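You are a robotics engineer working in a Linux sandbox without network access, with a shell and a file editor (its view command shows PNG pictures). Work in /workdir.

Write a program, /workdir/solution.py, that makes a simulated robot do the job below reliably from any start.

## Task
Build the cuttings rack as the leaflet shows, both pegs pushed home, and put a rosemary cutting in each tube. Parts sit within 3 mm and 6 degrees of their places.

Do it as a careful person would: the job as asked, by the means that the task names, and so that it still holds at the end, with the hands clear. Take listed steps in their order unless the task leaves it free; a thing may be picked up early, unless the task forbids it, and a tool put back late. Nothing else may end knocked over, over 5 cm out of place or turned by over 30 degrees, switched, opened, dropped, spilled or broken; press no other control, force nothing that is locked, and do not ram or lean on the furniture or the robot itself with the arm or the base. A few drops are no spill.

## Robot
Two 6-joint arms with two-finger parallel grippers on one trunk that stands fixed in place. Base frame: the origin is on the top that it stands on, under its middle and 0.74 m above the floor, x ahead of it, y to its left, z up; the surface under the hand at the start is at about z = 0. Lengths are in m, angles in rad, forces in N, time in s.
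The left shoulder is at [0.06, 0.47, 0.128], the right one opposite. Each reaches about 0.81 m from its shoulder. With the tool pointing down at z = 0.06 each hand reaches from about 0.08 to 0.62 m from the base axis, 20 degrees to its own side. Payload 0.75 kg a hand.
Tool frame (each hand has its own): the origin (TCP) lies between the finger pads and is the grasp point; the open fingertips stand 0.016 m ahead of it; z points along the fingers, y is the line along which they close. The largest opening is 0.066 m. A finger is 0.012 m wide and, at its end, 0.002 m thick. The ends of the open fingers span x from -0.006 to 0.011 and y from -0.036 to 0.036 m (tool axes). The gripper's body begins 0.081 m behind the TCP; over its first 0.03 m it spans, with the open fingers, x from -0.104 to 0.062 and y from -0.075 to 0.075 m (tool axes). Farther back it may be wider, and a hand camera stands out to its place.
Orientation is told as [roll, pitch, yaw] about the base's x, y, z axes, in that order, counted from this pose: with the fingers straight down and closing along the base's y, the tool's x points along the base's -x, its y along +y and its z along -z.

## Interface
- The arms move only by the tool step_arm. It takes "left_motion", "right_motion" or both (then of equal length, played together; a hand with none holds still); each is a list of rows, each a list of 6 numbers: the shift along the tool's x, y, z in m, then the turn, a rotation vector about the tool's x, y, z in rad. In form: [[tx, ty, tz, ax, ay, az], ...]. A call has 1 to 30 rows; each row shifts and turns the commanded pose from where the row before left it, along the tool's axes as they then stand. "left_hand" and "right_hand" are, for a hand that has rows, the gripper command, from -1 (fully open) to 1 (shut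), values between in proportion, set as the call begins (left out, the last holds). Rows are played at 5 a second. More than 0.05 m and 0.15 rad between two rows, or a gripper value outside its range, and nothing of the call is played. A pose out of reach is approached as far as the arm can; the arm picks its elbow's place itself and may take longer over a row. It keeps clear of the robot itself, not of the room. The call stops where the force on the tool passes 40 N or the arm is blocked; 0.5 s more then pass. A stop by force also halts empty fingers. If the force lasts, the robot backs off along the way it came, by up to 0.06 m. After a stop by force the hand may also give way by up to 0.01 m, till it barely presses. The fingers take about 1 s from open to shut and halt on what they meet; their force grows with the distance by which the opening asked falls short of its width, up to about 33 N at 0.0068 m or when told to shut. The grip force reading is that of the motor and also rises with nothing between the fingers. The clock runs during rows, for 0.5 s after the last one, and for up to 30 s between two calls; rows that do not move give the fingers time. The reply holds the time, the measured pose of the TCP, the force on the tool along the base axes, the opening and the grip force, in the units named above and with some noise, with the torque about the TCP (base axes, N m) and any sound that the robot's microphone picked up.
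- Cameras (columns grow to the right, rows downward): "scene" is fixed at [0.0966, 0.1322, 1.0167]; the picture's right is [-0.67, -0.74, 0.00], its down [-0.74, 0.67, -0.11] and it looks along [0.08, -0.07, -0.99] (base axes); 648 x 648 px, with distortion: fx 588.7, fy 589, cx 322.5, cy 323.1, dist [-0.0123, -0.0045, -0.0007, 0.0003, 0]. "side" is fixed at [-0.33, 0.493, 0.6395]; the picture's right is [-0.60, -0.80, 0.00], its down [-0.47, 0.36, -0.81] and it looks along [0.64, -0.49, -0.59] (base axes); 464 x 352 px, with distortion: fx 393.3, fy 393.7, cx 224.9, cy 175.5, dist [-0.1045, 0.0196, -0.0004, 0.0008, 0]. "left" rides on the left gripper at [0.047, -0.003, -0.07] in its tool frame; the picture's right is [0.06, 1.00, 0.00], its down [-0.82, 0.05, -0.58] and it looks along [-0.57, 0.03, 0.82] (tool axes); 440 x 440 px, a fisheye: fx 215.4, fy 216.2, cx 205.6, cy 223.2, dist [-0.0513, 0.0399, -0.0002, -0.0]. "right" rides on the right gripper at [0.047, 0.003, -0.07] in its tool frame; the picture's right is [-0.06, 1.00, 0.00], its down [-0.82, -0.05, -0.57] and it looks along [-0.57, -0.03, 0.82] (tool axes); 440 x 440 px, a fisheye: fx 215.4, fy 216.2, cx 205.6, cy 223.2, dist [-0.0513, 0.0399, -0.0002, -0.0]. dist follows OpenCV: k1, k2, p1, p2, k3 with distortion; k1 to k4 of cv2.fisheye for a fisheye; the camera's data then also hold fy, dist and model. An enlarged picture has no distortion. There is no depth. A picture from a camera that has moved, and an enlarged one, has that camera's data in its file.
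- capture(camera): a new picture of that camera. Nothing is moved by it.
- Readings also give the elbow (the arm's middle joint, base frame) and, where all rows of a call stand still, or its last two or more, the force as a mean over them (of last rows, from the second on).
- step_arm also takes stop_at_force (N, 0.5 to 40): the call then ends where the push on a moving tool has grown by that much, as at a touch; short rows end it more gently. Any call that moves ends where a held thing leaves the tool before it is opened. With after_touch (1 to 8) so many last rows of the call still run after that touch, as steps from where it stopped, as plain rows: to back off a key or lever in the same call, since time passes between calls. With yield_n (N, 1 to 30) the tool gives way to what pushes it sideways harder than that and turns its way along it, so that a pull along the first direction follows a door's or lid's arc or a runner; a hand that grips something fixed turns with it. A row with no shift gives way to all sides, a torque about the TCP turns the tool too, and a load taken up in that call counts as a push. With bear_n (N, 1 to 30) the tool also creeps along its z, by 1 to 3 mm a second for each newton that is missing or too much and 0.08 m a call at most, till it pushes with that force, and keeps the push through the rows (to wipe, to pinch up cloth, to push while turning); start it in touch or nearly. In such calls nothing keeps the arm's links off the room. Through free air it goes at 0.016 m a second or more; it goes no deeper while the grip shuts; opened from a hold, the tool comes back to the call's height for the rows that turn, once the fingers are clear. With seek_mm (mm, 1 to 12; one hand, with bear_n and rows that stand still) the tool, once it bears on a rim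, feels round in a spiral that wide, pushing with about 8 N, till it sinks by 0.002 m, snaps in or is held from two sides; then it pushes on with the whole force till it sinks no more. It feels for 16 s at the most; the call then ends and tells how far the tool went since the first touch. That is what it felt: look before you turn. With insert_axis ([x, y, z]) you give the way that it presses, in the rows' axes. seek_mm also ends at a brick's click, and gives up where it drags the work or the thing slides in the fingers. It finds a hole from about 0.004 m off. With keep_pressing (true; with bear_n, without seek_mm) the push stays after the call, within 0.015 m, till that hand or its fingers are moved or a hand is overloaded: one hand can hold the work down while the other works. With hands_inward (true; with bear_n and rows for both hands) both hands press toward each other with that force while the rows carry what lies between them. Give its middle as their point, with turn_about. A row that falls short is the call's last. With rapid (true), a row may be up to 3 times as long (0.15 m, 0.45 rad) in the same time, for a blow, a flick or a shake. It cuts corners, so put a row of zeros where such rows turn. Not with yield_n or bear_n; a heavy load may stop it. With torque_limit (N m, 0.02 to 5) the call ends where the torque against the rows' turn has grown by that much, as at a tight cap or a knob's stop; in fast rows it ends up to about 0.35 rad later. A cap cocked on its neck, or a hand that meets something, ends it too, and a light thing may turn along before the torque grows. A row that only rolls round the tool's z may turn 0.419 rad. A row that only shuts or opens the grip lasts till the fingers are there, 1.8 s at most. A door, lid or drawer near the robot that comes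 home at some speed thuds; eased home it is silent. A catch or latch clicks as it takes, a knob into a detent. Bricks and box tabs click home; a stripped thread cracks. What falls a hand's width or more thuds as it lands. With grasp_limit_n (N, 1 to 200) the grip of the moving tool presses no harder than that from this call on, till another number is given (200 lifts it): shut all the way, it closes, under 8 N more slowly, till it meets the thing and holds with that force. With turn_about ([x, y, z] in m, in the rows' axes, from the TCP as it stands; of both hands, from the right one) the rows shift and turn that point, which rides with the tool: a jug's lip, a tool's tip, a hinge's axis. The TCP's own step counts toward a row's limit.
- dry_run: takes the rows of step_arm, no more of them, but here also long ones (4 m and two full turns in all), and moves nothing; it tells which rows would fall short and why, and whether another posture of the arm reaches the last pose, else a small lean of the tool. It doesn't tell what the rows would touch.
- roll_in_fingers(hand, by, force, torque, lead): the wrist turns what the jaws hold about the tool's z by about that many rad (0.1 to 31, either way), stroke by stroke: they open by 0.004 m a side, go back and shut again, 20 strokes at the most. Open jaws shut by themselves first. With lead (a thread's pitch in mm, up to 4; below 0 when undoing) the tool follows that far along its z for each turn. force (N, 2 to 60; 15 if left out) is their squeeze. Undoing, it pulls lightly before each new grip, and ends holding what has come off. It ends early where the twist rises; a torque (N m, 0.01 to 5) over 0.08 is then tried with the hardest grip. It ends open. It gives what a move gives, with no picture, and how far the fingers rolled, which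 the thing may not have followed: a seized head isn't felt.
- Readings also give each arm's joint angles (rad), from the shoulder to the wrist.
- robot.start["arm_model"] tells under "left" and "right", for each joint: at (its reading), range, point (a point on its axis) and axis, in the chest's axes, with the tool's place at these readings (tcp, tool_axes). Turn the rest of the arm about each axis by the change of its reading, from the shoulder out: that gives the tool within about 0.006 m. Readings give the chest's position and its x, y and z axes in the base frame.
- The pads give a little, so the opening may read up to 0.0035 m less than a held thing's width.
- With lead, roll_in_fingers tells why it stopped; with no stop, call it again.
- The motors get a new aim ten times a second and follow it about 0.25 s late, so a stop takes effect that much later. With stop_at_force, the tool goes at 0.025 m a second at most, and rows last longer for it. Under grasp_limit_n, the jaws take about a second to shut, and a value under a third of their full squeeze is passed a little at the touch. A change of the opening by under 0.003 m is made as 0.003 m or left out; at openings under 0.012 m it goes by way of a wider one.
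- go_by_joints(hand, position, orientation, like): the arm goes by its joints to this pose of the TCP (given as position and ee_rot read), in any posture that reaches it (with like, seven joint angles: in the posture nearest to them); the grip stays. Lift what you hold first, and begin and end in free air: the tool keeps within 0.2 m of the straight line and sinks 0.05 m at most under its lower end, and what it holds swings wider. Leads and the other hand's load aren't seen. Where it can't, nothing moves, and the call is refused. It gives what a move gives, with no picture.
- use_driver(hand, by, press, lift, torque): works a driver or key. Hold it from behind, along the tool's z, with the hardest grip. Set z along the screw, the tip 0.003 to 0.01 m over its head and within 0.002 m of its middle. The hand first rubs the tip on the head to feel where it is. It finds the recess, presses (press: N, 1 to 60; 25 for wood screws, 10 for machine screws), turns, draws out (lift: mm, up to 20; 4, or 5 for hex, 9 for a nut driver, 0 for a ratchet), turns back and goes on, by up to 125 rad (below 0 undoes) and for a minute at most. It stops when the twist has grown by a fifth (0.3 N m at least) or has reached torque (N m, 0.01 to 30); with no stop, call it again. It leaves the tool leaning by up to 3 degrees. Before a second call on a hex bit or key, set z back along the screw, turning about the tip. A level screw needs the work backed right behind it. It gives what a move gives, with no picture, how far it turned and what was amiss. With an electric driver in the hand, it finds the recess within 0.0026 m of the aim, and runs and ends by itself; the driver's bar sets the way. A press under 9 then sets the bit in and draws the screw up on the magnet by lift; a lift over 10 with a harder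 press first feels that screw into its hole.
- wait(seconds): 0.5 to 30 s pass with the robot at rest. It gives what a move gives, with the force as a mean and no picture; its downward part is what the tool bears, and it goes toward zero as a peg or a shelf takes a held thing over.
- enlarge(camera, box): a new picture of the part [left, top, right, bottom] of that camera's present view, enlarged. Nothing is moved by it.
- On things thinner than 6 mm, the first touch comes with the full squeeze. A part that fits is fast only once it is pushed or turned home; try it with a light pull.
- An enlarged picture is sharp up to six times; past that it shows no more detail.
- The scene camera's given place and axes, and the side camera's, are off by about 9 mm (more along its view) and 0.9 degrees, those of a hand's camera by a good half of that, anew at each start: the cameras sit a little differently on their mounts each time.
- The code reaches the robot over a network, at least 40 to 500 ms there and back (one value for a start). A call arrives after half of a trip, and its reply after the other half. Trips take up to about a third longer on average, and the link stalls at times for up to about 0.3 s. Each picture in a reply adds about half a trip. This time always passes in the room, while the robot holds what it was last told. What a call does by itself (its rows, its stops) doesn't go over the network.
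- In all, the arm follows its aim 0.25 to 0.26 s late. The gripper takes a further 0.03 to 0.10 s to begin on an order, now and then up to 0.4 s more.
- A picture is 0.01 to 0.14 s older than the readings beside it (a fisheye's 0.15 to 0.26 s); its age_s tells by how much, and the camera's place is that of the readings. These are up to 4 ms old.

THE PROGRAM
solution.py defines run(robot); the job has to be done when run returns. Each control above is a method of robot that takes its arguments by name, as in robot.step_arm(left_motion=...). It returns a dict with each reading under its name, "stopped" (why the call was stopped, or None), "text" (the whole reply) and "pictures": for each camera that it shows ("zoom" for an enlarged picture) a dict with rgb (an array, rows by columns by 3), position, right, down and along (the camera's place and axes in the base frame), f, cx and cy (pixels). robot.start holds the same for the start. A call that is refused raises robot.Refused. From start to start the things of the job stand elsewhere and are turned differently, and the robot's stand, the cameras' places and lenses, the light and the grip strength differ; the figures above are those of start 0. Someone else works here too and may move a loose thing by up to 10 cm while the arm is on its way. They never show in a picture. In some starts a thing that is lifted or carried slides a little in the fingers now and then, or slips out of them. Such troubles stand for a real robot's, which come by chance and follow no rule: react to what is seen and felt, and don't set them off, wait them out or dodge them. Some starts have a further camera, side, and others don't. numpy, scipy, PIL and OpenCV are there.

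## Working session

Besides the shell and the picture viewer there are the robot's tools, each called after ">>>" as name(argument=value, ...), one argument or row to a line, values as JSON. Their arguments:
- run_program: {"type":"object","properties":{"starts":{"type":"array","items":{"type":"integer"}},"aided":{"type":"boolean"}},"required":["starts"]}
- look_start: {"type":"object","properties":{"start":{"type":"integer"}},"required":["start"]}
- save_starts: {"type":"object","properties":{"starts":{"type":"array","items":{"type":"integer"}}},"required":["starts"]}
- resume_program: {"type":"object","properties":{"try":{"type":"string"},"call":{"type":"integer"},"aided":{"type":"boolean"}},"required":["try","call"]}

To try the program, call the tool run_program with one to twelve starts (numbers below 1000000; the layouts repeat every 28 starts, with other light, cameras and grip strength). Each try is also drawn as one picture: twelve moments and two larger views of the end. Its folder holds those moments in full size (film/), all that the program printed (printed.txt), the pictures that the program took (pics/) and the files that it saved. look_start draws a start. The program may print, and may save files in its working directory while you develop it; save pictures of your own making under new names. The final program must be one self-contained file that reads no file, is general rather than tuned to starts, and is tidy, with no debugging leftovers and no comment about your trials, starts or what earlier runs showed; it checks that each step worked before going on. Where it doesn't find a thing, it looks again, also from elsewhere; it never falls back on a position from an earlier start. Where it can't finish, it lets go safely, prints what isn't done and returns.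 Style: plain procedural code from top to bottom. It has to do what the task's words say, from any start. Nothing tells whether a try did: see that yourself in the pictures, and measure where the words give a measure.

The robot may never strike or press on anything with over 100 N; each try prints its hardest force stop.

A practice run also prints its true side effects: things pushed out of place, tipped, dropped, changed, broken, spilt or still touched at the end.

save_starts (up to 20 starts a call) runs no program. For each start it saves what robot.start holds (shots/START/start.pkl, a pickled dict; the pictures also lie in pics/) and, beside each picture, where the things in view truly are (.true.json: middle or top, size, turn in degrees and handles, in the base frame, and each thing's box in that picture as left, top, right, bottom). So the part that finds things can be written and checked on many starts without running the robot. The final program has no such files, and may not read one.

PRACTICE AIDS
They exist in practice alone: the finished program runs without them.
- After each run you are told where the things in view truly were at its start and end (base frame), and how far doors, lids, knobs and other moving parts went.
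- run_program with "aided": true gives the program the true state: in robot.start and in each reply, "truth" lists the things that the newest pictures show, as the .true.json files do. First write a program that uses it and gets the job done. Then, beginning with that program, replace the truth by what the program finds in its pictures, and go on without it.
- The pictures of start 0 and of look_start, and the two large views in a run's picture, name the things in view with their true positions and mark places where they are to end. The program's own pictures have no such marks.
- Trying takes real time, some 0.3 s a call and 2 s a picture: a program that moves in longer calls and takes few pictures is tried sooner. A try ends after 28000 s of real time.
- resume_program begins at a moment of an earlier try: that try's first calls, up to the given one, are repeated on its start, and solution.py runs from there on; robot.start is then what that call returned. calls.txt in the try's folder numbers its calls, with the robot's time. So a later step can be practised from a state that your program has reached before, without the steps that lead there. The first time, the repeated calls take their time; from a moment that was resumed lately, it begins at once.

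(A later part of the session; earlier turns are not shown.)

```bash
cd /workdir; ls; wc -l src/*.py dev/rec.py; cat mk.sh; cat src/p1*.py src/p2*.py
```

```text
a1.py
a2.py
a3.py
a4.py
a5.py
a6.py
a7.py
b1.py
b10.py
b11.py
b12.py
b2.py
b3.py
b4.py
b5.py
b6.py
b7.py
b8.py
b9.py
c1.py
c10.py
c11.py
c12.py
c13.py
c2.py
c3.py
c4.py
c5.py
c6.py
c7.py
c8.py
c9.py
cal13.pkl
cmp.py
d1.py
d2.py
d3.py
d4.py
d5.py
d6.py
d7.py
d8.py
dev
dims.py
ed.py
fing.pkl
fr.pkl
fr2.py
lib.py
mk.sh
mkres.py
mos.py
pg.py
pics
q1.py
q2.py
q3.py
q4.py
q5.py
runs
salv.py
shots
show.py
solution.py
src
src_bak1
src_bak2
src_bak3
start0
tr.py
v
w13.pkl
  153 src/p1_geometry.py
  147 src/p2_shapes.py
  197 src/p3_pictures.py
  179 src/p4_motion.py
   46 src/p5_looking.py
  243 src/p6_finding.py
  131 src/p7_calibrating.py
  191 src/p8_planning.py
  329 src/p9_handling.py
  171 src/pz_main.py
   32 dev/rec.py
 1819 total
cd /workdir; cat src/p*.py dev/rec.py > solution.py; python -c "import ast;ast.parse(open('solution.py').read())"
"""Builds the cuttings rack and plants it: uprights, rail, pegs, tubes, cuttings.

Parts are found by fitting their edges to the pictures. Each arm is first calibrated against the things on the
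table. Every part is then looked at, gripped, measured in the fingers, set in and looked at again.
Poses are 4 x 4 matrices in the base frame. Every part goes into its place along its own -z.
"""
from itertools import islice
from types import SimpleNamespace as Record

import cv2
import numpy as np
from scipy.ndimage import distance_transform_edt, map_coordinates
from scipy.spatial import ConvexHull
from scipy.spatial.transform import Rotation

MM = 0.001
UP = np.array([0.0, 0.0, 1.0])


class Setback(Exception):
    """A step did not work out; the message says how."""


# ---------------------------------------------------------------- poses

def rx(a):
    c, s = np.cos(a), np.sin(a)
    return np.array([[1, 0, 0], [0, c, -s], [0, s, c]])


def ry(a):
    c, s = np.cos(a), np.sin(a)
    return np.array([[c, 0, s], [0, 1, 0], [-s, 0, c]])


def rz(a):
    c, s = np.cos(a), np.sin(a)
    return np.array([[c, -s, 0], [s, c, 0], [0, 0, 1]])


def rot(vector):
    return cv2.Rodrigues(np.asarray(vector, float))[0]


def rotvec(R):
    return Rotation.from_matrix(R).as_rotvec()


def pose(R=np.eye(3), p=(0, 0, 0)):
    T = np.eye(4)
    T[:3, :3], T[:3, 3] = R, p
    return T


def inv(T):
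    return pose(T[:3, :3].T, -T[:3, :3].T @ T[:3, 3])


def apply(T, points):
    return np.asarray(points) @ T[:3, :3].T + T[:3, 3]


def shifted(T, by):
    return pose(T[:3, :3], T[:3, 3] + by)


def small(change):
    """The pose for a shift and a rotation vector."""
    return pose(rot(change[3:]), change[:3])


def between(A, B, share):
    turn = rot(share * rotvec(A[:3, :3].T @ B[:3, :3]))
    return pose(A[:3, :3] @ turn, A[:3, 3] + share * (B[:3, 3] - A[:3, 3]))


def norm(v):
    return np.linalg.norm(v, axis=-1)


def unit(v):
    return np.asarray(v) / norm(v)[..., None]


def heading(T):
    return np.arctan2(T[1, 0], T[0, 0])


def angle(a, b):
    return np.arccos(np.clip(np.dot(a, b), -1, 1))


# ---------------------------------------------------------------- arm kinematics

DOWN = np.diag([-1.0, 1.0, -1.0])
UPPER_ARM, FOREARM, HAND, CRANK = np.hypot(0.3, 0.06), 0.3, 0.1997, np.arctan2(0.06, 0.3)
JOINT_LOW = np.array([-2.9, -1.7, 0.26, -2.9, 0.12, -2.92])
JOINT_HIGH = np.array([2.9, 1.12, 2.9, 2.9, 2.09, 2.92])
ARM_ERRORS = np.array([0.015, 0.015, 0.015, 0.03, 0.03, 0.04] + [0.008] * 3 + [0.015] * 3 + [0.002] * 3 + [0.006] * 3)


def chain(arm, q):
    """Tool pose, joint axes and a point on each axis, for an arm without errors."""
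    s, turned = arm.side, rz(arm.side * q[0])
    elbow = arm.shoulder + turned @ ry(q[1] + CRANK)[:, 2] * UPPER_ARM
    fore = turned @ ry(q[1] + q[2])
    wrist = elbow + fore[:, 2] * FOREARM
    rolled = fore @ rz(s * q[3])
    R = rolled @ ry(q[4]) @ rz(s * q[5])
    axes = np.array([s * UP, turned[:, 1], turned[:, 1], s * fore[:, 2], rolled[:, 1], s * R[:, 2]])
    return pose(R, wrist + R[:, 2] * HAND), axes, np.array([arm.shoulder, arm.shoulder, elbow, wrist, wrist, wrist])


def plain_joints(arm, T):
    """Joint angles for a tool pose, elbow up, for an arm without errors."""
    s, wrist = arm.side, T[:3, 3] - T[:3, 2] * HAND - arm.shoulder
    reach = norm(wrist)
    heading, lean = np.arctan2(wrist[1], wrist[0]), np.arctan2(np.hypot(*wrist[:2]), wrist[2])
    upper = lean - np.arccos(np.clip((UPPER_ARM ** 2 + reach ** 2 - FOREARM ** 2) / (2 * UPPER_ARM * reach), -1, 1))
    fore = lean + np.arccos(np.clip((FOREARM ** 2 + reach ** 2 - UPPER_ARM ** 2) / (2 * FOREARM * reach), -1, 1))
    M = (rz(heading) @ ry(fore)).T @ T[:3, :3]
    return np.array([s * heading, upper - CRANK, fore - upper + CRANK, s * np.arctan2(M[1, 2], M[0, 2]),
                     np.arccos(np.clip(M[2, 2], -1, 1)), s * np.arctan2(M[2, 1], -M[2, 0])])


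def tool_pose(arm, q=None, errors=None):
    """Where the tool truly is; the errors are those of the joints, of the arm's stand and of its flange."""
    q, errors = arm.q if q is None else q, arm.errors if errors is None else errors
    return small(errors[6:12]) @ chain(arm, q + errors[:6])[0] @ small(errors[12:])


def joints_for(arm, T):
    """The joint readings at which the tool truly is at T, or None out of reach."""
    q = plain_joints(arm, inv(small(arm.errors[6:12])) @ T @ inv(small(arm.errors[12:])))
    q_read = q - arm.errors[:6]
    return q_read if q[2] > JOINT_LOW[2] and (q_read > JOINT_LOW).all() and (q_read < JOINT_HIGH).all() else None


def strain(q):
    """How awkward a posture is: stretched, folded, wrist straight, wrist bent or twisted far."""
    over = np.maximum(0, [1.0 - q[2], q[2] - 2.3, 0.8 - q[4], q[4] - 1.8, abs(q[3]) - 1.0, abs(q[5]) - 2.0])
    return over ** 2 @ [4, 4, 4, 6, 0.5, 1.5] + 0.03 * (q[3] ** 2 + q[5] ** 2)


def lead(arm, q, way):
    """How far the command must lie beyond q against sag and friction; way is each joint's direction, -1 to 1."""
    T, axes, points = chain(arm, q)
    lever = (np.cross(T[:3, 3] - 0.13 * T[:3, 2] - points, -UP) * axes).sum(1)
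    sag = np.array([0, 0.0053, 0.0185, 0, -0.001, 0]) - lever * [0, 0.0617, 0.0782, 0.12, 0.014, 0]
    friction = np.array([0.0029, 0.0056, -0.0027, 0.0034, 0.0048, 0.0034]) + np.abs(lever) * [0, 0.029, 0.032, 0, 0, 0]
    return sag + way * np.maximum(friction, 0.002)


# ---------------------------------------------------------------- shapes

def loft(sections, at=(0, 0, 0), turn=np.eye(3)):
    """Rings of corners from sections in mm, each (z, radius) or (z, half x, half y)."""
    a = np.linspace(0, 2 * np.pi, 32, endpoint=False)
    circle, square = np.column_stack([np.cos(a), np.sin(a)]), np.array([[1, 1], [-1, 1], [-1, -1], [1, -1]])
    rings = [np.insert((circle if len(size) == 1 else square) * np.array(size, float), 2, z, 1) for z, *size in sections]
    return [(ring @ turn.T + at) * MM for ring in rings]


def hulls(lofts):
    """The convex pieces of lofts, each as the equations of its faces."""
    return [np.unique(ConvexHull(np.vstack([a, b])).equations.round(7), axis=0)
            for rings in lofts for a, b in zip(rings, rings[1:]) if norm(a.mean(0) - b.mean(0)) > 1e-6]


def outside(pieces, points):
    """About how far the points lie outside the nearest convex piece; below zero inside."""
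    return np.min([(points @ faces[:, :3].T + faces[:, 3]).max(-1) for faces in pieces], 0)


def along_lines(lines, step):
    """Points spread along the lines, and the lines' directions there."""
    points, ways = [np.zeros((0, 3))], [np.zeros((0, 3))]
    for a, b in lines:
        count = max(1, round(norm(b - a) / (step * max(1, norm(b - a) / 0.06) ** 0.5)))
        points.append(a + (np.arange(count)[:, None] + 0.5) / count * (b - a))
        ways.append(np.tile(unit(b - a), (count, 1)))
    return np.vstack(points), np.vstack(ways)


def lump(*lofts):
    """A shape that is only in the way, of sight or of the arm."""
    corners = np.vstack([ring for rings in lofts for ring in rings])
    return Record(solids=hulls(lofts), holes=[], corners=corners, low=corners.min(0), high=corners.max(0))


def make_shape(solids, holes=(), soft=(), step=0.003):
    """A shape with points on its sharp edges; soft lofts take room but show no edges."""
    shape, lines, flanks = lump(*solids, *soft), [], []
    for k, rings in enumerate([*solids, *holes]):
        edges = [(ring[i - 1], ring[i]) for ring in rings for i in range(len(ring))]
        for a, b in zip(rings, rings[1:]):
            if len(a) == 4:
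                edges += zip(a, b)
            elif k < len(solids) and b[0, 2] - a[0, 2] > 0.003:
                flanks.append((a[0, 0], a[0, 2], b[0, 0], b[0, 2]))
        lines += [(a, b) for a, b in edges if len(rings[0]) > 4 or norm(b - a) > 0.0045]
    points, ways = along_lines(lines, step)
    across, a = unit(np.cross(ways, [0.31, 0.57, 0.76])), np.linspace(0, 2 * np.pi, 36, endpoint=False)[:, None, None]
    around = points + 0.0004 * (across * np.cos(a) + np.cross(ways, across) * np.sin(a))
    shape.holes, shape.flanks = hulls(holes), flanks
    filled = ((outside(hulls(solids), around) < 0) & (outside(shape.holes, around) > 0 if holes else True)).sum(0)
    sharp = (filled > 2) & (filled < 34) & (np.abs(filled - 18) >= 3)
    shape.points, shape.ways = points[sharp], ways[sharp]
    return shape


def plate(half_x, half_y, top, floor, pits):
    """A block with pits (x, y, size) sunk into it from above."""
    return make_shape([loft([(0, half_x, half_y), (top, half_x, half_y)])],
                      [loft([(z, *size) for z in (floor, top, top + 1)], (x, y, 0)) for x, y, *size in pits])


SLOTS, SOCKETS, STOCK = (-125, 125), (-78, -26, 26, 78), (-90, -30, 30, 90)
RACK_PITS = [(x, 0, 8.4, 15.4) for x in SLOTS] + [(x, 0, 13.4) for x in SOCKETS]
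PEG_HOLE = 97.1
SHAPES = {
    "base": plate(150, 45, 24, 8, RACK_PITS),
    "rail": plate(150, 25, 16, 0, RACK_PITS),
    "tube holder": plate(56, 120, 40, 4, [(-30, y, 13.5) for y in STOCK]),
    "cutting holder": plate(56, 120, 50, 4, [(30, y, 11.5) for y in STOCK]),
    "upright": make_shape(
        [loft([(0, 6.1, 13.1), (3, 8, 15), (16, 8, 15), (16, 8, 23), (76, 8, 23), (76, 8, 15), (110, 8, 15),
               (113, 6.1, 13.1)])],
        [loft([(z, 4.35, 4.35) for z in (-16, -15, 15, 16)], (0, 0, PEG_HOLE), rx(np.pi / 2))], step=0.002),
    "peg": make_shape([loft([(-52, 2.5, 2.5), (-49.5, 3.9, 3.9), (0, 3.9, 3.9), (0, 10, 10), (26.5, 10, 10),
                             (28, 8.5, 8.5)])], step=0.0015),
    "tube": make_shape([loft([(0, 10), (2.5, 12.5), (125, 12.5)])], [loft([(3, 11), (125, 11), (126, 11)])]),
    "cutting": make_shape([loft([(-10, 8.5), (-6, 9.9), (0, 9.9), (0, 14.5), (13.2, 14.5), (14, 13.7)]),
                           loft([(-44, 1.4), (-10, 1.4)])], soft=[loft([(14, 8), (35, 11), (53, 5)])], step=0.002),
    "leaflet": make_shape([loft([(0, 210, 96.5), (265, 210, 0.2)], turn=np.array([[1, 0, 0], [0, 1, 0.196], [0, 0, 1]]))]),
    "tank": make_shape([loft([(0, 29.5), (100, 29.5)])], [loft([(3, 27.5), (100, 27.5), (101, 27.5)])]),
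    "mast": make_shape([loft([(0, 50), (43, 50)])], soft=[loft([(43, 36, 36), (56, 36, 36)]), loft([(56, 33), (92, 33)]),
                                                          loft([(0, 19), (700, 19)], (0, 0, 85), ry(-0.32))]),
}
ARM_STAND = lump(loft([(0, 100), (25, 100), (25, 70), (160, 70)]))

# One finger as rings of corners (its inner face at y = 0), and balls (x, y, z, radius) that enclose it and the gripper.
FINGER = [np.array([[x1, y, z], [x0, y, z], [x0, 0, z], [x1, 0, z]]) * MM
          for z, x0, x1, y in ((16, -2.5, 9.5, 2), (-16, -12.5, 14, 17), (-48, -26, 26, 27), (-76, -27, 27, 27))]
FINGER_SHAPE = lump(FINGER)
FINGER_RINGS = [a + share * (b - a) for a, b, count in zip(FINGER, FINGER[1:], (6, 3, 2)) for share in np.arange(count) / count]
FINGER_BALLS = np.array([(*point, max(0.0, -0.05 * point[2])) for ring in FINGER_RINGS for a, b in zip(ring, np.roll(ring, 1, 0))
                         for point in np.linspace(a, b, int(norm(b - a) / 0.011) + 1, endpoint=False)])
GRIPPER_BALLS = MM * np.array(
    [(x, y, -89, 14) for x in (-8, 8) for y in range(-63, 64, 21)] + [(0, 0, z, 45) for z in (-130, -165, -200)]
    + [(-84, 0, -112, 31), (-48, 0, -110, 26), (50, 0, -80, 19), (36, 0, -96, 17)])
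MIRROR = pose(np.diag([1.0, -1.0, 1.0]))


def finger_poses(tool, opening):
    return [tool @ side @ pose(p=(0, opening / 2, 0)) for side in (np.eye(4), MIRROR)]


def fingertip_shape(opening):
    """The outline of both fingertips as the hand's camera sees it."""
    line = MM * np.array([(-9, 2.2, -6), (-1.1, -0.1, 16), (8.75, -0.1, 16), (8.75, 1.55, 16), (12.3, 13.2, -6)])
    lines = [pair for T in finger_poses(np.eye(4), opening) for pair in zip(apply(T, line), apply(T, line[1:]))]
    points, ways = along_lines(lines, 0.001)
    return Record(points=points, ways=ways, flanks=[], solids=[], holes=[], low=points.min(0), high=points.max(0))


def crossing(faces, points, way):
    """Where rays enter and leave a convex piece."""
    rate = way @ faces[:, :3].T
    at = -(points @ faces[:, :3].T + faces[:, 3]) / np.where(np.abs(rate) < 1e-9, 1e-9, rate)
    return np.where(rate <= -1e-9, at, -9).max(1), np.where(rate > -1e-9, at, 9).min(1)


def hidden(shape, points, eye, skin):
    """Which points lie behind more than skin of the shape; all in the shape's frame."""
    way, middle, out = unit(eye - points), (shape.low + shape.high) / 2, np.zeros(len(points), bool)
    near = norm(np.cross(middle - points, way)) < norm(shape.high - middle)
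    if near.any():
        points, way = points[near], way[near]
        gaps = [crossing(faces, points, way) for faces in shape.holes]
        for faces in shape.solids:
            enter, leave = crossing(faces, points, way)
            enter, leave = np.maximum(enter, 0), np.minimum(leave, norm(eye - points))
            hollow = sum(np.maximum(0, np.minimum(leave, b) - np.maximum(enter, a)) for a, b in gaps)
            out[near] |= leave - enter - hollow > skin
    return out


def outline(shape, eye):
    """Points and directions on the sharp edges and on the flanks of round parts, as seen from the eye."""
    lines = []
    for r0, z0, r1, z1 in shape.flanks:
        cosine = (r0 + (r1 - r0) * (eye[2] - z0) / (z1 - z0)) / (np.hypot(*eye[:2]) + 1e-9)
        for side in (1, -1) if abs(cosine) < 1 else ():
            out = rz(np.arctan2(eye[1], eye[0]) + side * np.arccos(cosine))[:, 0]
            lines.append((out * r0 + UP * z0, out * r1 + UP * z1))
    points, ways = along_lines(lines, 0.0015)
    return np.vstack([shape.points, points]), np.vstack([shape.ways, ways])
```

```bash
cd /workdir; cat src/p4*.py; cat dev/rec.py; cat dev/x5.py
```

```text
# ---------------------------------------------------------------- keeping clear

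WIDEST = 0.066
GRID_LOW, GRID_STEP, GRID_SIZE = np.array([0.18, -0.6, 0.005]), 0.01, (55, 115, 29)


def standing(job, but=()):
    """The parts whose place on the table or in the rack is known."""
    return [part for part in job.parts if part.state in ("loose", "set") and not any(part is other for other in but)]


def solids(job, but=()):
    return [(part.shape, part.pose) for part in standing(job, but)]


def arm_balls(arm, q, opening, load=None):
    """Balls (x, y, z, radius) that cover the arm; load is a held part's shape and its pose in the tool."""
    tool, joints = tool_pose(arm, q), apply(small(arm.errors[6:12]), chain(arm, q + arm.errors[:6])[2])
    sets = [(FINGER_BALLS, T) for T in finger_poses(tool, opening)] + [(GRIPPER_BALLS, tool)]
    if load:
        sets.append((np.insert(np.vstack([load[0].points[::12], load[0].corners[::7]]), 3, 0, 1), tool @ load[1]))
    links = np.vstack([np.linspace(joints[0], joints[2], 8)[5:], np.linspace(joints[2], joints[3], 8)[1:-1]])
    return np.vstack([np.column_stack([apply(T, balls[:, :3]), balls[:, 3]]) for balls, T in sets]
                     + [np.column_stack([links, [0.035] * 7 + [0.047] * 2])])


def gaps(job, balls, but=()):
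    """For each ball, its distance from the table, from the known things and from unknown clutter."""
    centres, radii, known = balls[:, :3], balls[:, 3], np.full(len(balls), 0.03)
    fixed = [(SHAPES["mast"], job.mast)] + [(ARM_STAND, shifted(job.mast, arm.shoulder * [1, 1, 0])) for arm in job.arms]
    for shape, T in solids(job, but) + fixed:
        local = apply(inv(T), centres)
        near = np.maximum(shape.low - local, local - shape.high).max(1) < radii + 0.03
        if near.any():
            known[near] = np.minimum(known[near], outside(shape.solids, local[near]) - radii[near])
    clutter = map_coordinates(job.clutter, ((centres - GRID_LOW) / GRID_STEP).T, order=1, cval=1.0) - radii
    return centres[:, 2] - radii, known, clutter


def path_length(arm, a, b):
    """How many rows a move takes at full pace."""
    A, B = chain(arm, a)[0], chain(arm, b)[0]
    return max(norm(B[:3, 3] - A[:3, 3]) / 0.036, norm(rotvec(A[:3, :3].T @ B[:3, :3])) / 0.12, np.abs(b - a).max() / 0.12)


def route(job, arm, goal):
    """Joint waypoints to the goal that keep the arm and its load clear, raised where that is needed."""
    rng, best = np.random.default_rng(0), (np.inf, None)
    load = arm.held and (arm.held.shape, arm.in_tool)
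    for trial in range(60):
        lifts = [rng.uniform([0, -0.6, -0.35, 0, -0.1, 0], [0, 0, 0.45, 0, 0.3, 0]) * min(1, trial / 15) for _ in "ab"]
        points = [arm.q] + [np.clip(q + lift, JOINT_LOW + 0.1, JOINT_HIGH) for q, lift in zip((arm.q, goal), lifts) if trial]
        legs = [(a, b, path_length(arm, a, b)) for a, b in zip(points, points[1:] + [goal])]
        cost = sum(length for _, _, length in legs)
        if cost < best[0]:
            path = [q for a, b, length in legs for q in np.linspace(a, b, int(2 * length) + 2)[1:]]
            table, known, clutter = gaps(job, np.vstack([arm_balls(arm, q, arm.opening, load) for q in path]))
            known, clutter = (gap.reshape(len(path), -1).min(1) for gap in (np.minimum(table, known), clutter))
            cost += 3e5 * (np.maximum(0, 0.022 - known) ** 2).sum() + 3e4 * (np.maximum(0, 0.02 - clutter) ** 2).sum()
            best = min(best, (cost, points[1:] + [goal]), key=lambda option: option[0])
            if cost < 1.3 * path_length(arm, arm.q, goal) + 4:
                break
    return best[1]


# ---------------------------------------------------------------- moving

def read_pose(reply, arm):
    turn = Rotation.from_euler("xyz", reply[arm.name + "_ee_rot"]).as_matrix()
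    return pose(turn @ DOWN, reply[arm.name + "_position"])


def note(job, reply):
    """Takes over the readings of a reply. The tool's pose is read more finely than the joints are."""
    for arm in job.arms:
        coarse, fine = np.delete(reply[arm.name + "_joint angles"], 2), plain_joints(arm, read_pose(reply, arm))
        arm.q = fine if np.abs(fine - coarse).max() < 0.1 else coarse
        arm.opening = reply[arm.name + "_opening"]
    return reply


def make_arm(start, name, side):
    arm = Record(name=name, side=side, shoulder=np.array([0.06, -0.47 * side, 0.128]), errors=np.zeros(18),
                 way=np.zeros(6), bias=np.zeros(6), held=None, in_tool=None, parked=False, anchored=False)
    arm.q = arm.aim = arm.command = plain_joints(arm, read_pose(start, arm))
    arm.opening = start[name + "_opening"]
    arm.mount = inv(read_pose(start, arm)) @ make_picture(start["pictures"][name]).camera
    return arm


def timed(arm, waypoints, pace):
    """One set of joint angles for each row along the waypoints, easing in and out."""
    fine = np.vstack([waypoints[:1]] + [np.linspace(a, b, 5)[1:] for a, b in zip(waypoints, waypoints[1:])])
    marks = np.cumsum([0] + [path_length(arm, a, b) + 1e-9 for a, b in zip(fine, fine[1:])])
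    count = int(marks[-1] / pace) + 3
    speed = np.minimum(np.minimum(np.arange(count) + 0.7, np.arange(count)[::-1] + 0.4) / 2, 1)
    at = np.cumsum([0, *speed]) / speed.sum() * marks[-1]
    return np.column_stack([np.interp(at, marks, column) for column in fine.T])


def rows_to(arm, command):
    """The rows that take the arm's command to new joint angles."""
    count = int(path_length(arm, arm.command, command) / 1.2) + 1
    poses = [chain(arm, q)[0] for q in np.linspace(arm.command, command, count + 1)]
    arm.command = command
    return [[*step[:3, 3].tolist(), *rotvec(step[:3, :3]).tolist()] for step in map(np.matmul, map(inv, poses), poses[1:])]


def play(job, arm, rows, **options):
    for first in range(0, len(rows), 30):
        reply = note(job, job.robot.step_arm(**{arm.name + "_motion": rows[first:first + 30]}, **options))
        if reply["stopped"]:
            arm.aim, arm.command, arm.way, arm.anchored = arm.q, arm.q, np.zeros(6), False
            raise Setback(f"the {arm.name} arm was stopped: {reply['stopped']}")


def anchor(job, arm):
    """Sets the command by an absolute pose, as rows only tell changes."""
    command = arm.q + lead(arm, arm.q, 0)
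    T = chain(arm, command)[0]
    try:
        note(job, job.robot.go_by_joints(hand=arm.name, position=T[:3, 3].tolist(),
                                         orientation=Rotation.from_matrix(T[:3, :3] @ DOWN).as_euler("xyz").tolist()))
        arm.command, arm.way, arm.bias, arm.anchored = command, np.zeros(6), np.zeros(6), True
    except job.robot.Refused:
        pass


def drive(job, arm, waypoints, pace=1.0, touching=False, **options):
    """Moves along joint waypoints. In free air, what the joints fall short by is made up for in the next move."""
    path, rows = timed(arm, [arm.aim if touching else arm.q, *waypoints], pace), []
    moving = np.abs(path - path[0]).max(0) > 0.001
    for q, ahead in zip(path, [*path[1:], path[-1]]):
        arm.way = moving * np.clip(arm.way + (ahead - q) / 0.001, -1, 1)
        rows += rows_to(arm, q + lead(arm, q, arm.way) + arm.bias)
    arm.aim, arm.parked = path[-1], False
    play(job, arm, rows + [[0.0] * 6], **options)
    if not touching:
        arm.bias = np.clip(arm.bias + 0.6 * np.abs(arm.way) * (arm.aim - arm.q), -0.04, 0.04)


def straight(arm, A, B):
    """Joint waypoints along the straight line from tool pose A to B."""
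    count = int(norm(B[:3, 3] - A[:3, 3]) / 0.015 + norm(rotvec(A[:3, :3].T @ B[:3, :3])) / 0.15) + 1
    waypoints = [joints_for(arm, between(A, B, (k + 1) / count)) for k in range(count)]
    if any(q is None or np.abs(q - last).max() > 1 for q, last in zip(waypoints, [arm.q, *waypoints])):
        raise Setback(f"the {arm.name} arm cannot follow a straight line there")
    return waypoints


def slide(job, arm, T, pace=0.4, touching=False, **options):
    """Moves the tool in a straight line."""
    drive(job, arm, straight(arm, tool_pose(arm, arm.aim if touching else arm.q), T), pace, touching, **options)


def set_fingers(job, arm, opening, **options):
    play(job, arm, [[0.0] * 6], **{arm.name + "_hand": float(1 - 2 * min(opening, WIDEST) / WIDEST)}, **options)


def park(job, arm):
    """Takes the arm out to its own side, clear of the work and of the scene camera's view."""
    if not arm.parked:
        aside = pose(rz(-0.6 * arm.side) @ DOWN, (0.25, -0.6 * arm.side, 0.32))
        drive(job, arm, route(job, arm, plain_joints(arm, aside)))
        if not arm.anchored:
            anchor(job, arm)
        arm.parked = True


def travel(job, arm, q):
    """Takes the arm to a posture through free air, once the other arm is out of the way."""
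    for other in job.arms:
        if other is not arm:
            park(job, other)
    if not arm.anchored:
        anchor(job, arm)
    drive(job, arm, route(job, arm, q))




# ---- development recorder (not part of the final program)
import pickle, time, traceback, copy
np.set_printoptions(precision=2, suppress=True, linewidth=200)
class Recorder:
    def __init__(s, robot): s.r=robot; s.start=robot.start; s.Refused=robot.Refused; s.log=[]; s.time=0; s.job=None; s.n=0; s.last=robot.start
    def __getattr__(s, name):
        def call(**kw):
            r=getattr(s.r,name)(**kw); d=dict(r); d['pictures']={k:{a:b for a,b in v.items() if a!='rgb'} for k,v in (r.get('pictures') or {}).items()}; s.log.append((name,kw,d)); s.n+=1
            if 'left_position' in r: s.time=r['time']; s.last=r
            return r
        return call
    def dump(s): pickle.dump((dict(s.start),s.log),open('log.pkl','wb'))
REC=[]; LINES=[]
def fmt(v):
    if isinstance(v,(float,np.floating)): return '%.2f'%v
    if isinstance(v,np.ndarray) and v.shape==(4,4): return str(v[:3,3]*1000)
    return str(v)
def DEBUG(*a):
    a=tuple(str(x) if isinstance(x,Exception) else x for x in a)
    r=REC[0]; LINES.append('%d t%.0f '%(r.n,r.time)+' '.join(map(fmt,a)))
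    if a[0] in('look','grip','rack','seat','plan','setback','findrack','press'):
        j=r.job; r.log.append(('mark',a,copy.deepcopy(dict(parts=[(p.kind,p.state,p.pose) for p in j.parts],arms=[{k:(v.kind if k=='held' and v else v) for k,v in vars(m).items()} for m in j.arms]))))
def run(robot):
    robot=Recorder(robot); REC.append(robot); t0=time.time()
    try: build(robot)
    except Exception: LINES.append(traceback.format_exc()); print(traceback.format_exc()[-300:])
    try: robot.capture(camera='scene')
    except Exception: pass
    open('debug.txt','w').write('\n'.join(LINES)+'\n'); robot.dump(); print('t',robot.time,round(time.time()-t0))
    j=robot.job; j.robot=None; pickle.dump(j,open('job.pkl','wb'))
def build(robot):
    start=robot.start
    job=Record(robot=robot,arms=[make_arm(start,"left",-1),make_arm(start,"right",1)],parts=[],mast=np.eye(4),clutter=np.ones(GRID_SIZE)); robot.job=job
    for a in job.arms: park(job,a)
    rng=np.random.default_rng(1); out=[]; arm=job.arms[1]
    while len(out)<500:
        own=len(out)%2
        a=rng.uniform(-0.3,2.0) if own else rng.uniform(-1.8,1.2); r=rng.uniform(0.09,0.28) if own else rng.uniform(0.04,0.16)
        p=(arm.shoulder*[1,1,0] if own else np.zeros(3))+[r*np.cos(a),r*np.sin(a),rng.uniform(0.025,0.13)]
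        T=pose(rz(rng.uniform(-3.2,3.2))@ry(rng.uniform(0,0.8 if own else 1.3))@DOWN@rz(rng.uniform(-3.2,3.2)),p)
        way=unit(UP+(p-arm.shoulder*[1,1,0] if own else p)*[1,1,0]/r)
        poses=[shifted(T,way*d) for d in np.linspace(0.12,0,13)]; qs=[joints_for(arm,P) for P in poses]
        if any(q is None or q[4]<0.3 or q[2]<0.5 for q in qs) or np.ptp(qs,axis=0).max()>1: continue
        t,k,c=gaps(job,arm_balls(arm,qs[-1],0.04)); t0,k0,_=gaps(job,arm_balls(arm,qs[0],0.04))
        if t.min()<0 or k0.min()<0.029 or (k.min()>0.029 and rng.random()<0.8): continue
        path=[chain(arm,q)[0] for q in list(np.linspace(arm.command,qs[0],13))+qs[1:]]
        rows=[[*s[:3,3].tolist(),*rotvec(s[:3,:3]).tolist()] for s in map(np.matmul,map(inv,path),path[1:])]
        try: txt=robot.r.dry_run(right_motion=rows)['text']
        except robot.Refused as e: txt='REFUSED '+str(e)
        out.append((own,np.array(qs),txt))
    pickle.dump(out,open('dry.pkl','wb'))
```

```bash
cd /workdir; cat src/p8*.py src/pz*.py
```

```text
# ---------------------------------------------------------------- planning

def grip(width, closing, height, reach, lean, cost):
    """A way to hold a part. The fingers close at that height on its axis and their tips reach so far past it.

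    All in mm and degrees. They close along one of the part's axes; along x or y and with no lean they point along its -z.
    """
    turn = {"x": rz(np.pi / 2), "y": np.eye(3), "z": rx(np.pi / 2), "-z": rx(-np.pi / 2)}[closing] @ DOWN @ ry(np.radians(lean))
    pad = np.array([3.5, 0, 16 - reach]) * MM
    return Record(width=width * MM, pad=pad, in_tool=inv(pose(turn, UP * height * MM - turn @ pad)), cost=cost)


# Grips from which the hand's camera sees the place, grips that only shift a part, and the shut fingers on a peg's head.
LEANS, ACROSS, ENDS = range(-45, 91, 15), (-120, -105, -90, -75, -60, 60, 75, 90, 105, 120), ("z", "-z")
SETTING_GRIPS = {
    "upright": [grip(16, "x", 96, 13, lean, (lean / 50) ** 2) for lean in LEANS]
    + [grip(46, "y", 60, 3, lean, 3) for lean in LEANS if abs(lean) > 30],
    "rail": [grip(50, "y", 8 + abs(lean) / 12, 4.5, lean, (lean / 35) ** 2) for lean in LEANS if lean < 60],
    "peg": [grip(20, "y", 15, 5.5, lean, ((abs(lean) - 90) / 40) ** 2 + 0.2 * (lean > 0)) for lean in (*ACROSS, -45, 45)],
    "tube": [grip(25, "y", 110, 10 - abs(lean) / 20, lean, (lean / 70) ** 2) for lean in LEANS],
    "cutting": [grip(29, "y", 9.3, 5, lean, ((abs(lean) - 60) / 45) ** 2) for lean in (-45, -30, 60, 75, 90)],
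}
SHIFTING_GRIPS = {
    "upright": [grip(46, "y", 50, 4.5, lean, 0) for lean in ACROSS] + SETTING_GRIPS["upright"],
    "rail": SETTING_GRIPS["rail"],
    "peg": SETTING_GRIPS["peg"] + [grip(28, axis, 14, -5.5, lean, 0.5) for axis in ENDS for lean in range(-30, 31, 15)],
    "tube": [grip(25, "y", height, 6, lean, 0) for lean in ACROSS for height in (30, 62, 95)] + SETTING_GRIPS["tube"],
    "cutting": [grip(29, "y", 8, 4.5, lean, ((abs(lean) - 90) / 60) ** 2) for lean in (*ACROSS, -135, -45, 45, 135)]
    + [grip(14, axis, 7, -10.2, 0, 1) for axis in ENDS],
}
PRESSES = [grip(0, "y", 28 + 6 * abs(np.sin(np.radians(lean))), 0, lean, ((lean + 45) / 45) ** 2)
           for lean in (-45, -60, -30, -75, -90, 45, 60, 75)]
TURNS = {"upright": 2, "rail": 2, "peg": 4, "tube": 24, "cutting": 24}
LOOK_BACK, HOVER = 0.06, 0.025


def place(kind, at, depth, mouth, into, turn=np.eye(3)):
    """A place in the base's frame. The part goes in by depth; its close fit begins at mouth, both in mm."""
    return Record(kind=kind, pose=pose(turn, np.array(at) * MM), depth=depth * MM, mouth=mouth * MM, into=into, part=None)


def rack_places():
    return ([place("upright", (x, 0, 8), 16, 16, "base") for x in SLOTS] + [place("rail", (0, 0, 84), 37, 37, "upright")]
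            + [place("peg", (x, -25, 8 + PEG_HOLE), 42, 42, "upright", rx(np.pi / 2)) for x in SLOTS]
            + [place("tube", (x, 0, 8), 92, 92, "rail") for x in SOCKETS]
            + [place("cutting", (x, 0, 133), 44, 10, "tube") for x in SOCKETS])


def joined(spot, other):
    """Whether the parts in two places hold each other."""
    return "rail" in (spot.kind, other.kind) or spot.pose[0, 3] == other.pose[0, 3]


def backed(T, by):
    return shifted(T, -T[:3, 2] * by)


def goal_of(job, spot):
    """A place as a goal: the part's pose, the shift from which it goes in, and an extra cost."""
    T = job.base.pose @ spot.pose
    return T, T[:3, 2] * (spot.depth + HOVER), 0.0


def way_out(job, kind, T):
    """The shift that frees a part at T: back out of its place if it sticks in one, else straight up."""
    for spot in job.places:
        off = inv(job.base.pose @ spot.pose) @ T
        if spot.kind == kind and norm(off[:2, 3]) < 0.01 and off[2, 3] < spot.depth + 0.005 and off[2, 2] > 0.9:
            return goal_of(job, spot)[1] * (1 - off[2, 3] / (spot.depth + HOVER))
    return UP * (0.076 if T[2, 2] > 0.9 and kind != "rail" else 0.04)


def stations(arm, poses):
    """Joint angles for tool poses along one move and how awkward they are, or None if the arm cannot do it well."""
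    postures = []
    for T in poses:
        q = joints_for(arm, T)
        if q is None or q[2] < 0.5 or q[4] < 0.25 or (q - JOINT_LOW).min() < 0.06 or (JOINT_HIGH - q).min() < 0.04:
            return None
        postures.append(q)
    return (max(map(strain, postures)), postures) if np.ptp(postures, axis=0).max() < 1 else None


def crowding(job, arm, postures, opening, but):
    """The cost of how near the arm comes to other things, infinite at a touch. In the last posture the hand is wide open."""
    balls = np.vstack([arm_balls(arm, q, WIDEST if q is postures[-1] else opening) for q in postures])
    (table, known, clutter), body = gaps(job, balls, but), balls[:, 3] > 0.01
    near = np.minimum(table[body].min(), known[body].min()), known[~body].min()
    if near[0] < 0.004 or near[1] < 0.001 or table.min() < 0.0012:
        return np.inf
    return np.maximum(0, 1 - np.array([*near, clutter.min()]) / [0.018, 0.007, 0.012]) ** 2 @ [4, 4, 3]


def cheapest(job, arm, options, width, limit):
    """The best of some moves (tool poses, the part's pose, extra cost, parts to leave out), with its finger opening."""
    reachable = [(found[0] + extra, found[1], T, but) for poses, T, extra, but in options
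                 if extra < limit and (found := stations(arm, poses))]
    best = Record(cost=limit, pose=None)
    for cost, postures, T, but in sorted(reachable, key=lambda option: option[0]):
        for room, tight in ((0.016, 0), (0.01, 0.3), (0.006, 1), (0.003, 4)):
            if cost + tight < best.cost:
                total = cost + tight + crowding(job, arm, postures, min(width + room, WIDEST), but)
                if total < best.cost:
                    best = Record(cost=total, pose=T, opening=min(width + room, WIDEST), parts=but)
    return best


def turned(T, count):
    """A pose turned about its own z in so many even steps."""
    return [T @ pose(rz(2 * np.pi * k / count)) for k in range(count)]


def picks(job, parts, arm, hold):
    """The moves that take one of the parts with a grip. At a cost, the fingers may brush loose cuttings aside."""
    for part in parts:
        out = way_out(job, part.kind, part.pose)
        tried = sum(0.3 + 1.2 * (name == arm.name and other is hold) for at, name, other in job.tried
                    if norm(at - middle_of(part.shape, part.pose)) < 0.015)
        for T in turned(part.pose, TURNS[part.kind]):
            tool = T @ inv(hold.in_tool)
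            if tool[2, 2] < -0.1 and abs(tool[2, 1]) < 0.72:
                poses = [tool, backed(tool, 0.025), shifted(tool, out), backed(tool, LOOK_BACK)]
                yield poses, T, 3 * tool[2, 1] ** 2 + tried, [part]
                yield poses, T, 3 * tool[2, 1] ** 2 + tried + 10, [part, *loose(job, "cutting")]


def puts(goals, turns, in_tool):
    """The moves that take a held part to one of the goals."""
    for goal, way_in, extra in goals:
        for T in turned(goal, turns):
            tool = T @ inv(in_tool)
            if tool[2, 2] < 0.2:
                yield [tool, shifted(tool, way_in / 2), shifted(tool, way_in), backed(tool, LOOK_BACK)], T, extra, []


def plan(job, parts, goals, grips, limit):
    """The best arm and grip to take one of the parts to one of the goals."""
    best, kind = Record(cost=limit, arm=None), parts[0].kind
    for hold in sorted(grips[kind], key=lambda hold: hold.cost):
        for arm in job.arms:
            pick = cheapest(job, arm, picks(job, parts, arm, hold), hold.width, best.cost - hold.cost)
            if pick.pose is not None:
                put = cheapest(job, arm, puts(goals, TURNS[kind], hold.in_tool), hold.width, best.cost - hold.cost - pick.cost)
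                if put.pose is not None:
                    best = Record(cost=hold.cost + pick.cost + put.cost, arm=arm, hold=hold, pick=pick, put=put)
    return best


def resting_goals(job, kind, rests):
    """Goals for putting a part down, turned any way, on the two emptiest spots of the table."""
    spots = np.array(grid((0.2, -0.2), (0.48, 0.3), 0.02, 0.02))
    room = np.minimum(*gaps(job, np.insert(spots, 3, 0.1, 1))[1:]) - 0.1 * norm(spots[:, :2] - (0.33, 0.0))
    chosen = spots[room.argmax()], spots[(room - (norm(spots - spots[room.argmax()]) < 0.06)).argmax()]
    poses = [pose(rz(k * np.pi / 4), spot * [1, 1, 0] + MM * UP) @ rest for spot in chosen for rest in rests for k in range(8)]
    return [(T, 0.04 * UP, 0.0) for T in poses
            if np.min(gaps(job, np.insert(apply(T, SHAPES[kind].points), 3, 0, 1))[1:]) > 0.008]


def plan_shift(job, parts, spot, limit):
    """The best way to lay one of the parts down elsewhere, so that it can be set in from there."""
    goals = []
    for T, way_in, _ in resting_goals(job, spot.kind, [RESTS[spot.kind]]):
        onward = plan(job, [make_part(spot.kind, T)], [goal_of(job, spot)], SETTING_GRIPS, min(limit, 5))
        if onward.arm:
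            goals.append((T, way_in, onward.cost))
    return plan(job, parts, goals, SHIFTING_GRIPS, limit)


def easiest_pick(job, part):
    """The cost of the easiest way to get a part off the table."""
    cost = 20.0
    for hold in SHIFTING_GRIPS[part.kind]:
        for arm in job.arms:
            cost = cheapest(job, arm, picks(job, [part], arm, hold), hold.width, cost).cost
    return cost


def vantage(job, point, distance):
    """A free arm and an easy, clear posture from which it looks down on a point, from a side drawn by lot; or None."""
    side, best = job.rng.uniform(-np.pi, np.pi), (np.inf, None)
    for arm in [arm for arm in job.arms if not arm.held] * 300:
        lean, aside, roll = job.rng.uniform([0.1, -np.pi, -np.pi], [0.7, np.pi, np.pi])
        camera = rz(side + aside) @ ry(lean) @ DOWN @ rz(roll)
        turn = camera @ ry(0.35)
        q = joints_for(arm, pose(turn, point - camera[:, 2] * distance - turn @ arm.mount[:3, 3]))
        if q is not None and (cost := strain(q) + abs(lean - 0.45) + 0.3 * abs(aside)) < best[0]:
            if np.min(gaps(job, arm_balls(arm, q, WIDEST))) > 0.02:
                best = cost, (arm, q)
    return best[1]


# ---------------------------------------------------------------- the job

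def look_around(job, kind):
    """Searches the table from the hands for the missing parts of a kind, beginning round the rack."""
    spots = grid((0.1, -0.45), (0.55, 0.55), 0.25)
    for spot in sorted(spots, key=lambda spot: norm(spot - job.last_seen)):
        if count_of(job, kind) < WANTED[kind] and (pic := look_down(job, spot, 0.32)):
            find(job, pic, kind)


def get_ready(job):
    """Finds the parts, calibrates both arms and maps what else stands on the table."""
    job.parts, pic = [], scene_picture(job)
    for kind in ("leaflet", *PLATES):
        find(job, pic, kind)
    look_around(job, "base")
    if not loose(job, "base"):
        raise Setback("the base is not to be seen")
    job.parts = [part for part in job.parts if part.kind in PLATES]
    level_scene_camera(job, pic)
    find_mast(job, pic)
    job.base = loose(job, "base")[0]
    job.base.state = "set"
    for kind in WANTED:
        find(job, pic, kind)
    pics = [pic] + [seen for arm in job.arms for seen in calibrate(job, arm)]
    map_clutter(job, pics)
    face_the_lettering(job, pics)
    job.ready = True


def find_rack(job, pic):
    """Finds the rack again where someone has moved it."""
    was, firm = job.base.pose, [job.base] + [spot.part for spot in job.places[:3] if spot.part]
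    spots, fits = grid(was[:2, 3] - 0.15, was[:2, 3] + 0.15, 0.15), []
    for T in [was] + list(islice(sweep(pic, "base", spots, 0.075, []), 6)):
        move_rack(job, T if T[:3, 0] @ was[:3, 0] > 0 else T @ pose(rz(np.pi)))
        fit = fit_things([pic], [(part.shape, part.pose) for part in firm], solids(job, firm), doubt(0.003, 0.001, 0.003, 0.04))
        fits.append((fit.support + 0.05 * (T is was), fit.change @ job.base.pose))
    score, T = max(fits, key=lambda fit: fit[0])
    DEBUG('findrack', [round(float(f[0]), 2) for f in fits], (T - was)[:3, 3] * 1000)
    move_rack(job, T if score > 0.45 else was)


def survey(job):
    """Looks over the table again: checks where the parts are and finds those that are missing."""
    pic = scene_picture(job)
    find_rack(job, pic)
    for part in standing(job):
        if part.state == "loose":
            score, T = appraise(job, [pic], part.kind, part.pose, doubt(0.002, 0.001, 0.003, 0.02), [part])
            DEBUG('survey', part.kind, score, (T - part.pose)[:3, 3] * 1000)
            if score < 0.8 * ENOUGH[part.kind]:
                part.state = "lost"
    for kind in WANTED:
        find(job, pic, kind)


def get_clear(job, arm):
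    """Takes a hand away from what it is close to, with its part if it still has one and if that comes free."""
    if arm.held and slipped_out(arm):
        job.last_seen, arm.held.state, arm.held = held_pose(arm)[:3, 3], "lost", None
    load = arm.held and (arm.held.shape, arm.in_tool)
    if np.min(gaps(job, arm_balls(arm, arm.q, arm.opening, load))) < 0.015:
        away = way_out(job, arm.held.kind, held_pose(arm)) if arm.held else -0.04 * tool_pose(arm)[:3, 2]
        try:
            slide(job, arm, shifted(tool_pose(arm), away), 0.3)
        except Setback:
            if arm.held:
                let_go(job, arm, arm.opening + 0.008)


def recover(job):
    """Gets the hands clear after a setback and takes stock."""
    note(job, job.robot.wait(seconds=2.0))
    for arm in job.arms:
        get_clear(job, arm)
    survey(job)
    check_seats(job, job.places)


def next_place(job):
    """The leaflet's next step. Like parts go in from right to left, but for the cuttings, which come from the right."""
    empty = [spot for spot in job.places if spot.part is None]
    alike = [spot for spot in empty if spot.kind == empty[0].kind]
    return min(alike, key=lambda spot: goal_of(job, spot)[0][1, 3] * (-1 if spot.kind == "cutting" else 1), default=None)


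def move_over(job, shift):
    pick_up(job, shift)
    lay_down(job, shift.arm, [(shift.put.pose, 0.04 * UP, 0.0)])


def free_cuttings(job):
    """Lays those cuttings elsewhere that the finished rack would shut in."""
    rack = [make_part(spot.kind, job.base.pose @ spot.pose) for spot in job.places if spot.kind != "cutting"]
    for part in loose(job, "cutting"):
        later = easiest_pick(Record(**{**vars(job), "parts": job.parts + rack}), part)
        if later > 5 and later > easiest_pick(job, part) + 3 and (shift := plan_shift(job, [part], job.places[-1], later)).arm:
            move_over(job, shift)


def advance(job, spot):
    """Fills a place, or lays a part for it where it is easier to take."""
    for arm in job.arms:
        if arm.held:
            return set_in(job, arm, spot) if arm.held.kind == spot.kind and arm.goes < 2 else put_aside(job, arm)
    if not loose(job, spot.kind):
        look_around(job, spot.kind)
    parts = loose(job, spot.kind)
    if not parts:
        raise Setback(f"no {spot.kind} is to be seen")
    direct = plan(job, parts, [goal_of(job, spot)], SETTING_GRIPS, 30.0)
    shift = plan_shift(job, parts, spot, direct.cost - 2) if direct.cost > 3.5 else Record(arm=None)
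    DEBUG('plan', spot.kind, direct.arm and direct.arm.name, direct.cost, direct.arm and np.degrees(angle(direct.hold.in_tool[:3, 2], -UP)), shift.arm and (shift.arm.name, shift.cost))
    if shift.arm:
        move_over(job, shift)
    elif direct.arm:
        pick_up(job, direct)
    else:
        raise Setback(f"no {spot.kind} can be gripped where it is")


def work(job):
    """Goes through the leaflet's steps that are left, and checks the whole at the end."""
    if not any(spot.part for spot in job.places) and not in_hand(job):
        free_cuttings(job)
    while spot := next_place(job):
        advance(job, spot)
        if spot.kind == "peg" and all(other.part for other in job.places if other.kind == "peg"):
            secure_pegs(job)
    check_seats(job, job.places)
    secure_pegs(job)


def build(robot):
    start = robot.start
    job = Record(robot=robot, arms=[make_arm(start, "left", -1), make_arm(start, "right", 1)], parts=[], base=None,
                 places=rack_places(), tried=[], mast=np.eye(4), height_doubt=0.01, ready=False, last_seen=np.array([0.3, 0.0, 0.0]),
                 rng=np.random.default_rng(0), lenses={name: make_picture(data) for name, data in start["pictures"].items()},
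                 clutter=np.zeros(GRID_SIZE) + GRID_LOW[2] + GRID_STEP * np.arange(GRID_SIZE[2]) - 0.15)
    robot.job = job
    finish(job)


def finish(job):
    done = False
    for attempt in range(12):
        try:
            if not job.ready:
                get_ready(job)
            elif attempt:
                recover(job)
            work(job)
            done = True
            break
        except (Setback, job.robot.Refused) as setback:
            DEBUG('setback', setback)
            print(f"Setback: {setback}")
    for arm in job.arms:
        try:
            get_clear(job, arm)
            if arm.held:
                put_aside(job, arm)
            park(job, arm)
        except (Setback, job.robot.Refused) as setback:
            print(f"Setback: {setback}")
    empty = [spot.kind for spot in job.places if spot.part is None]
    print("The rack is built and planted." if done else f"Not done: {', '.join(empty) or 'the last check of the pegs'}.")
```

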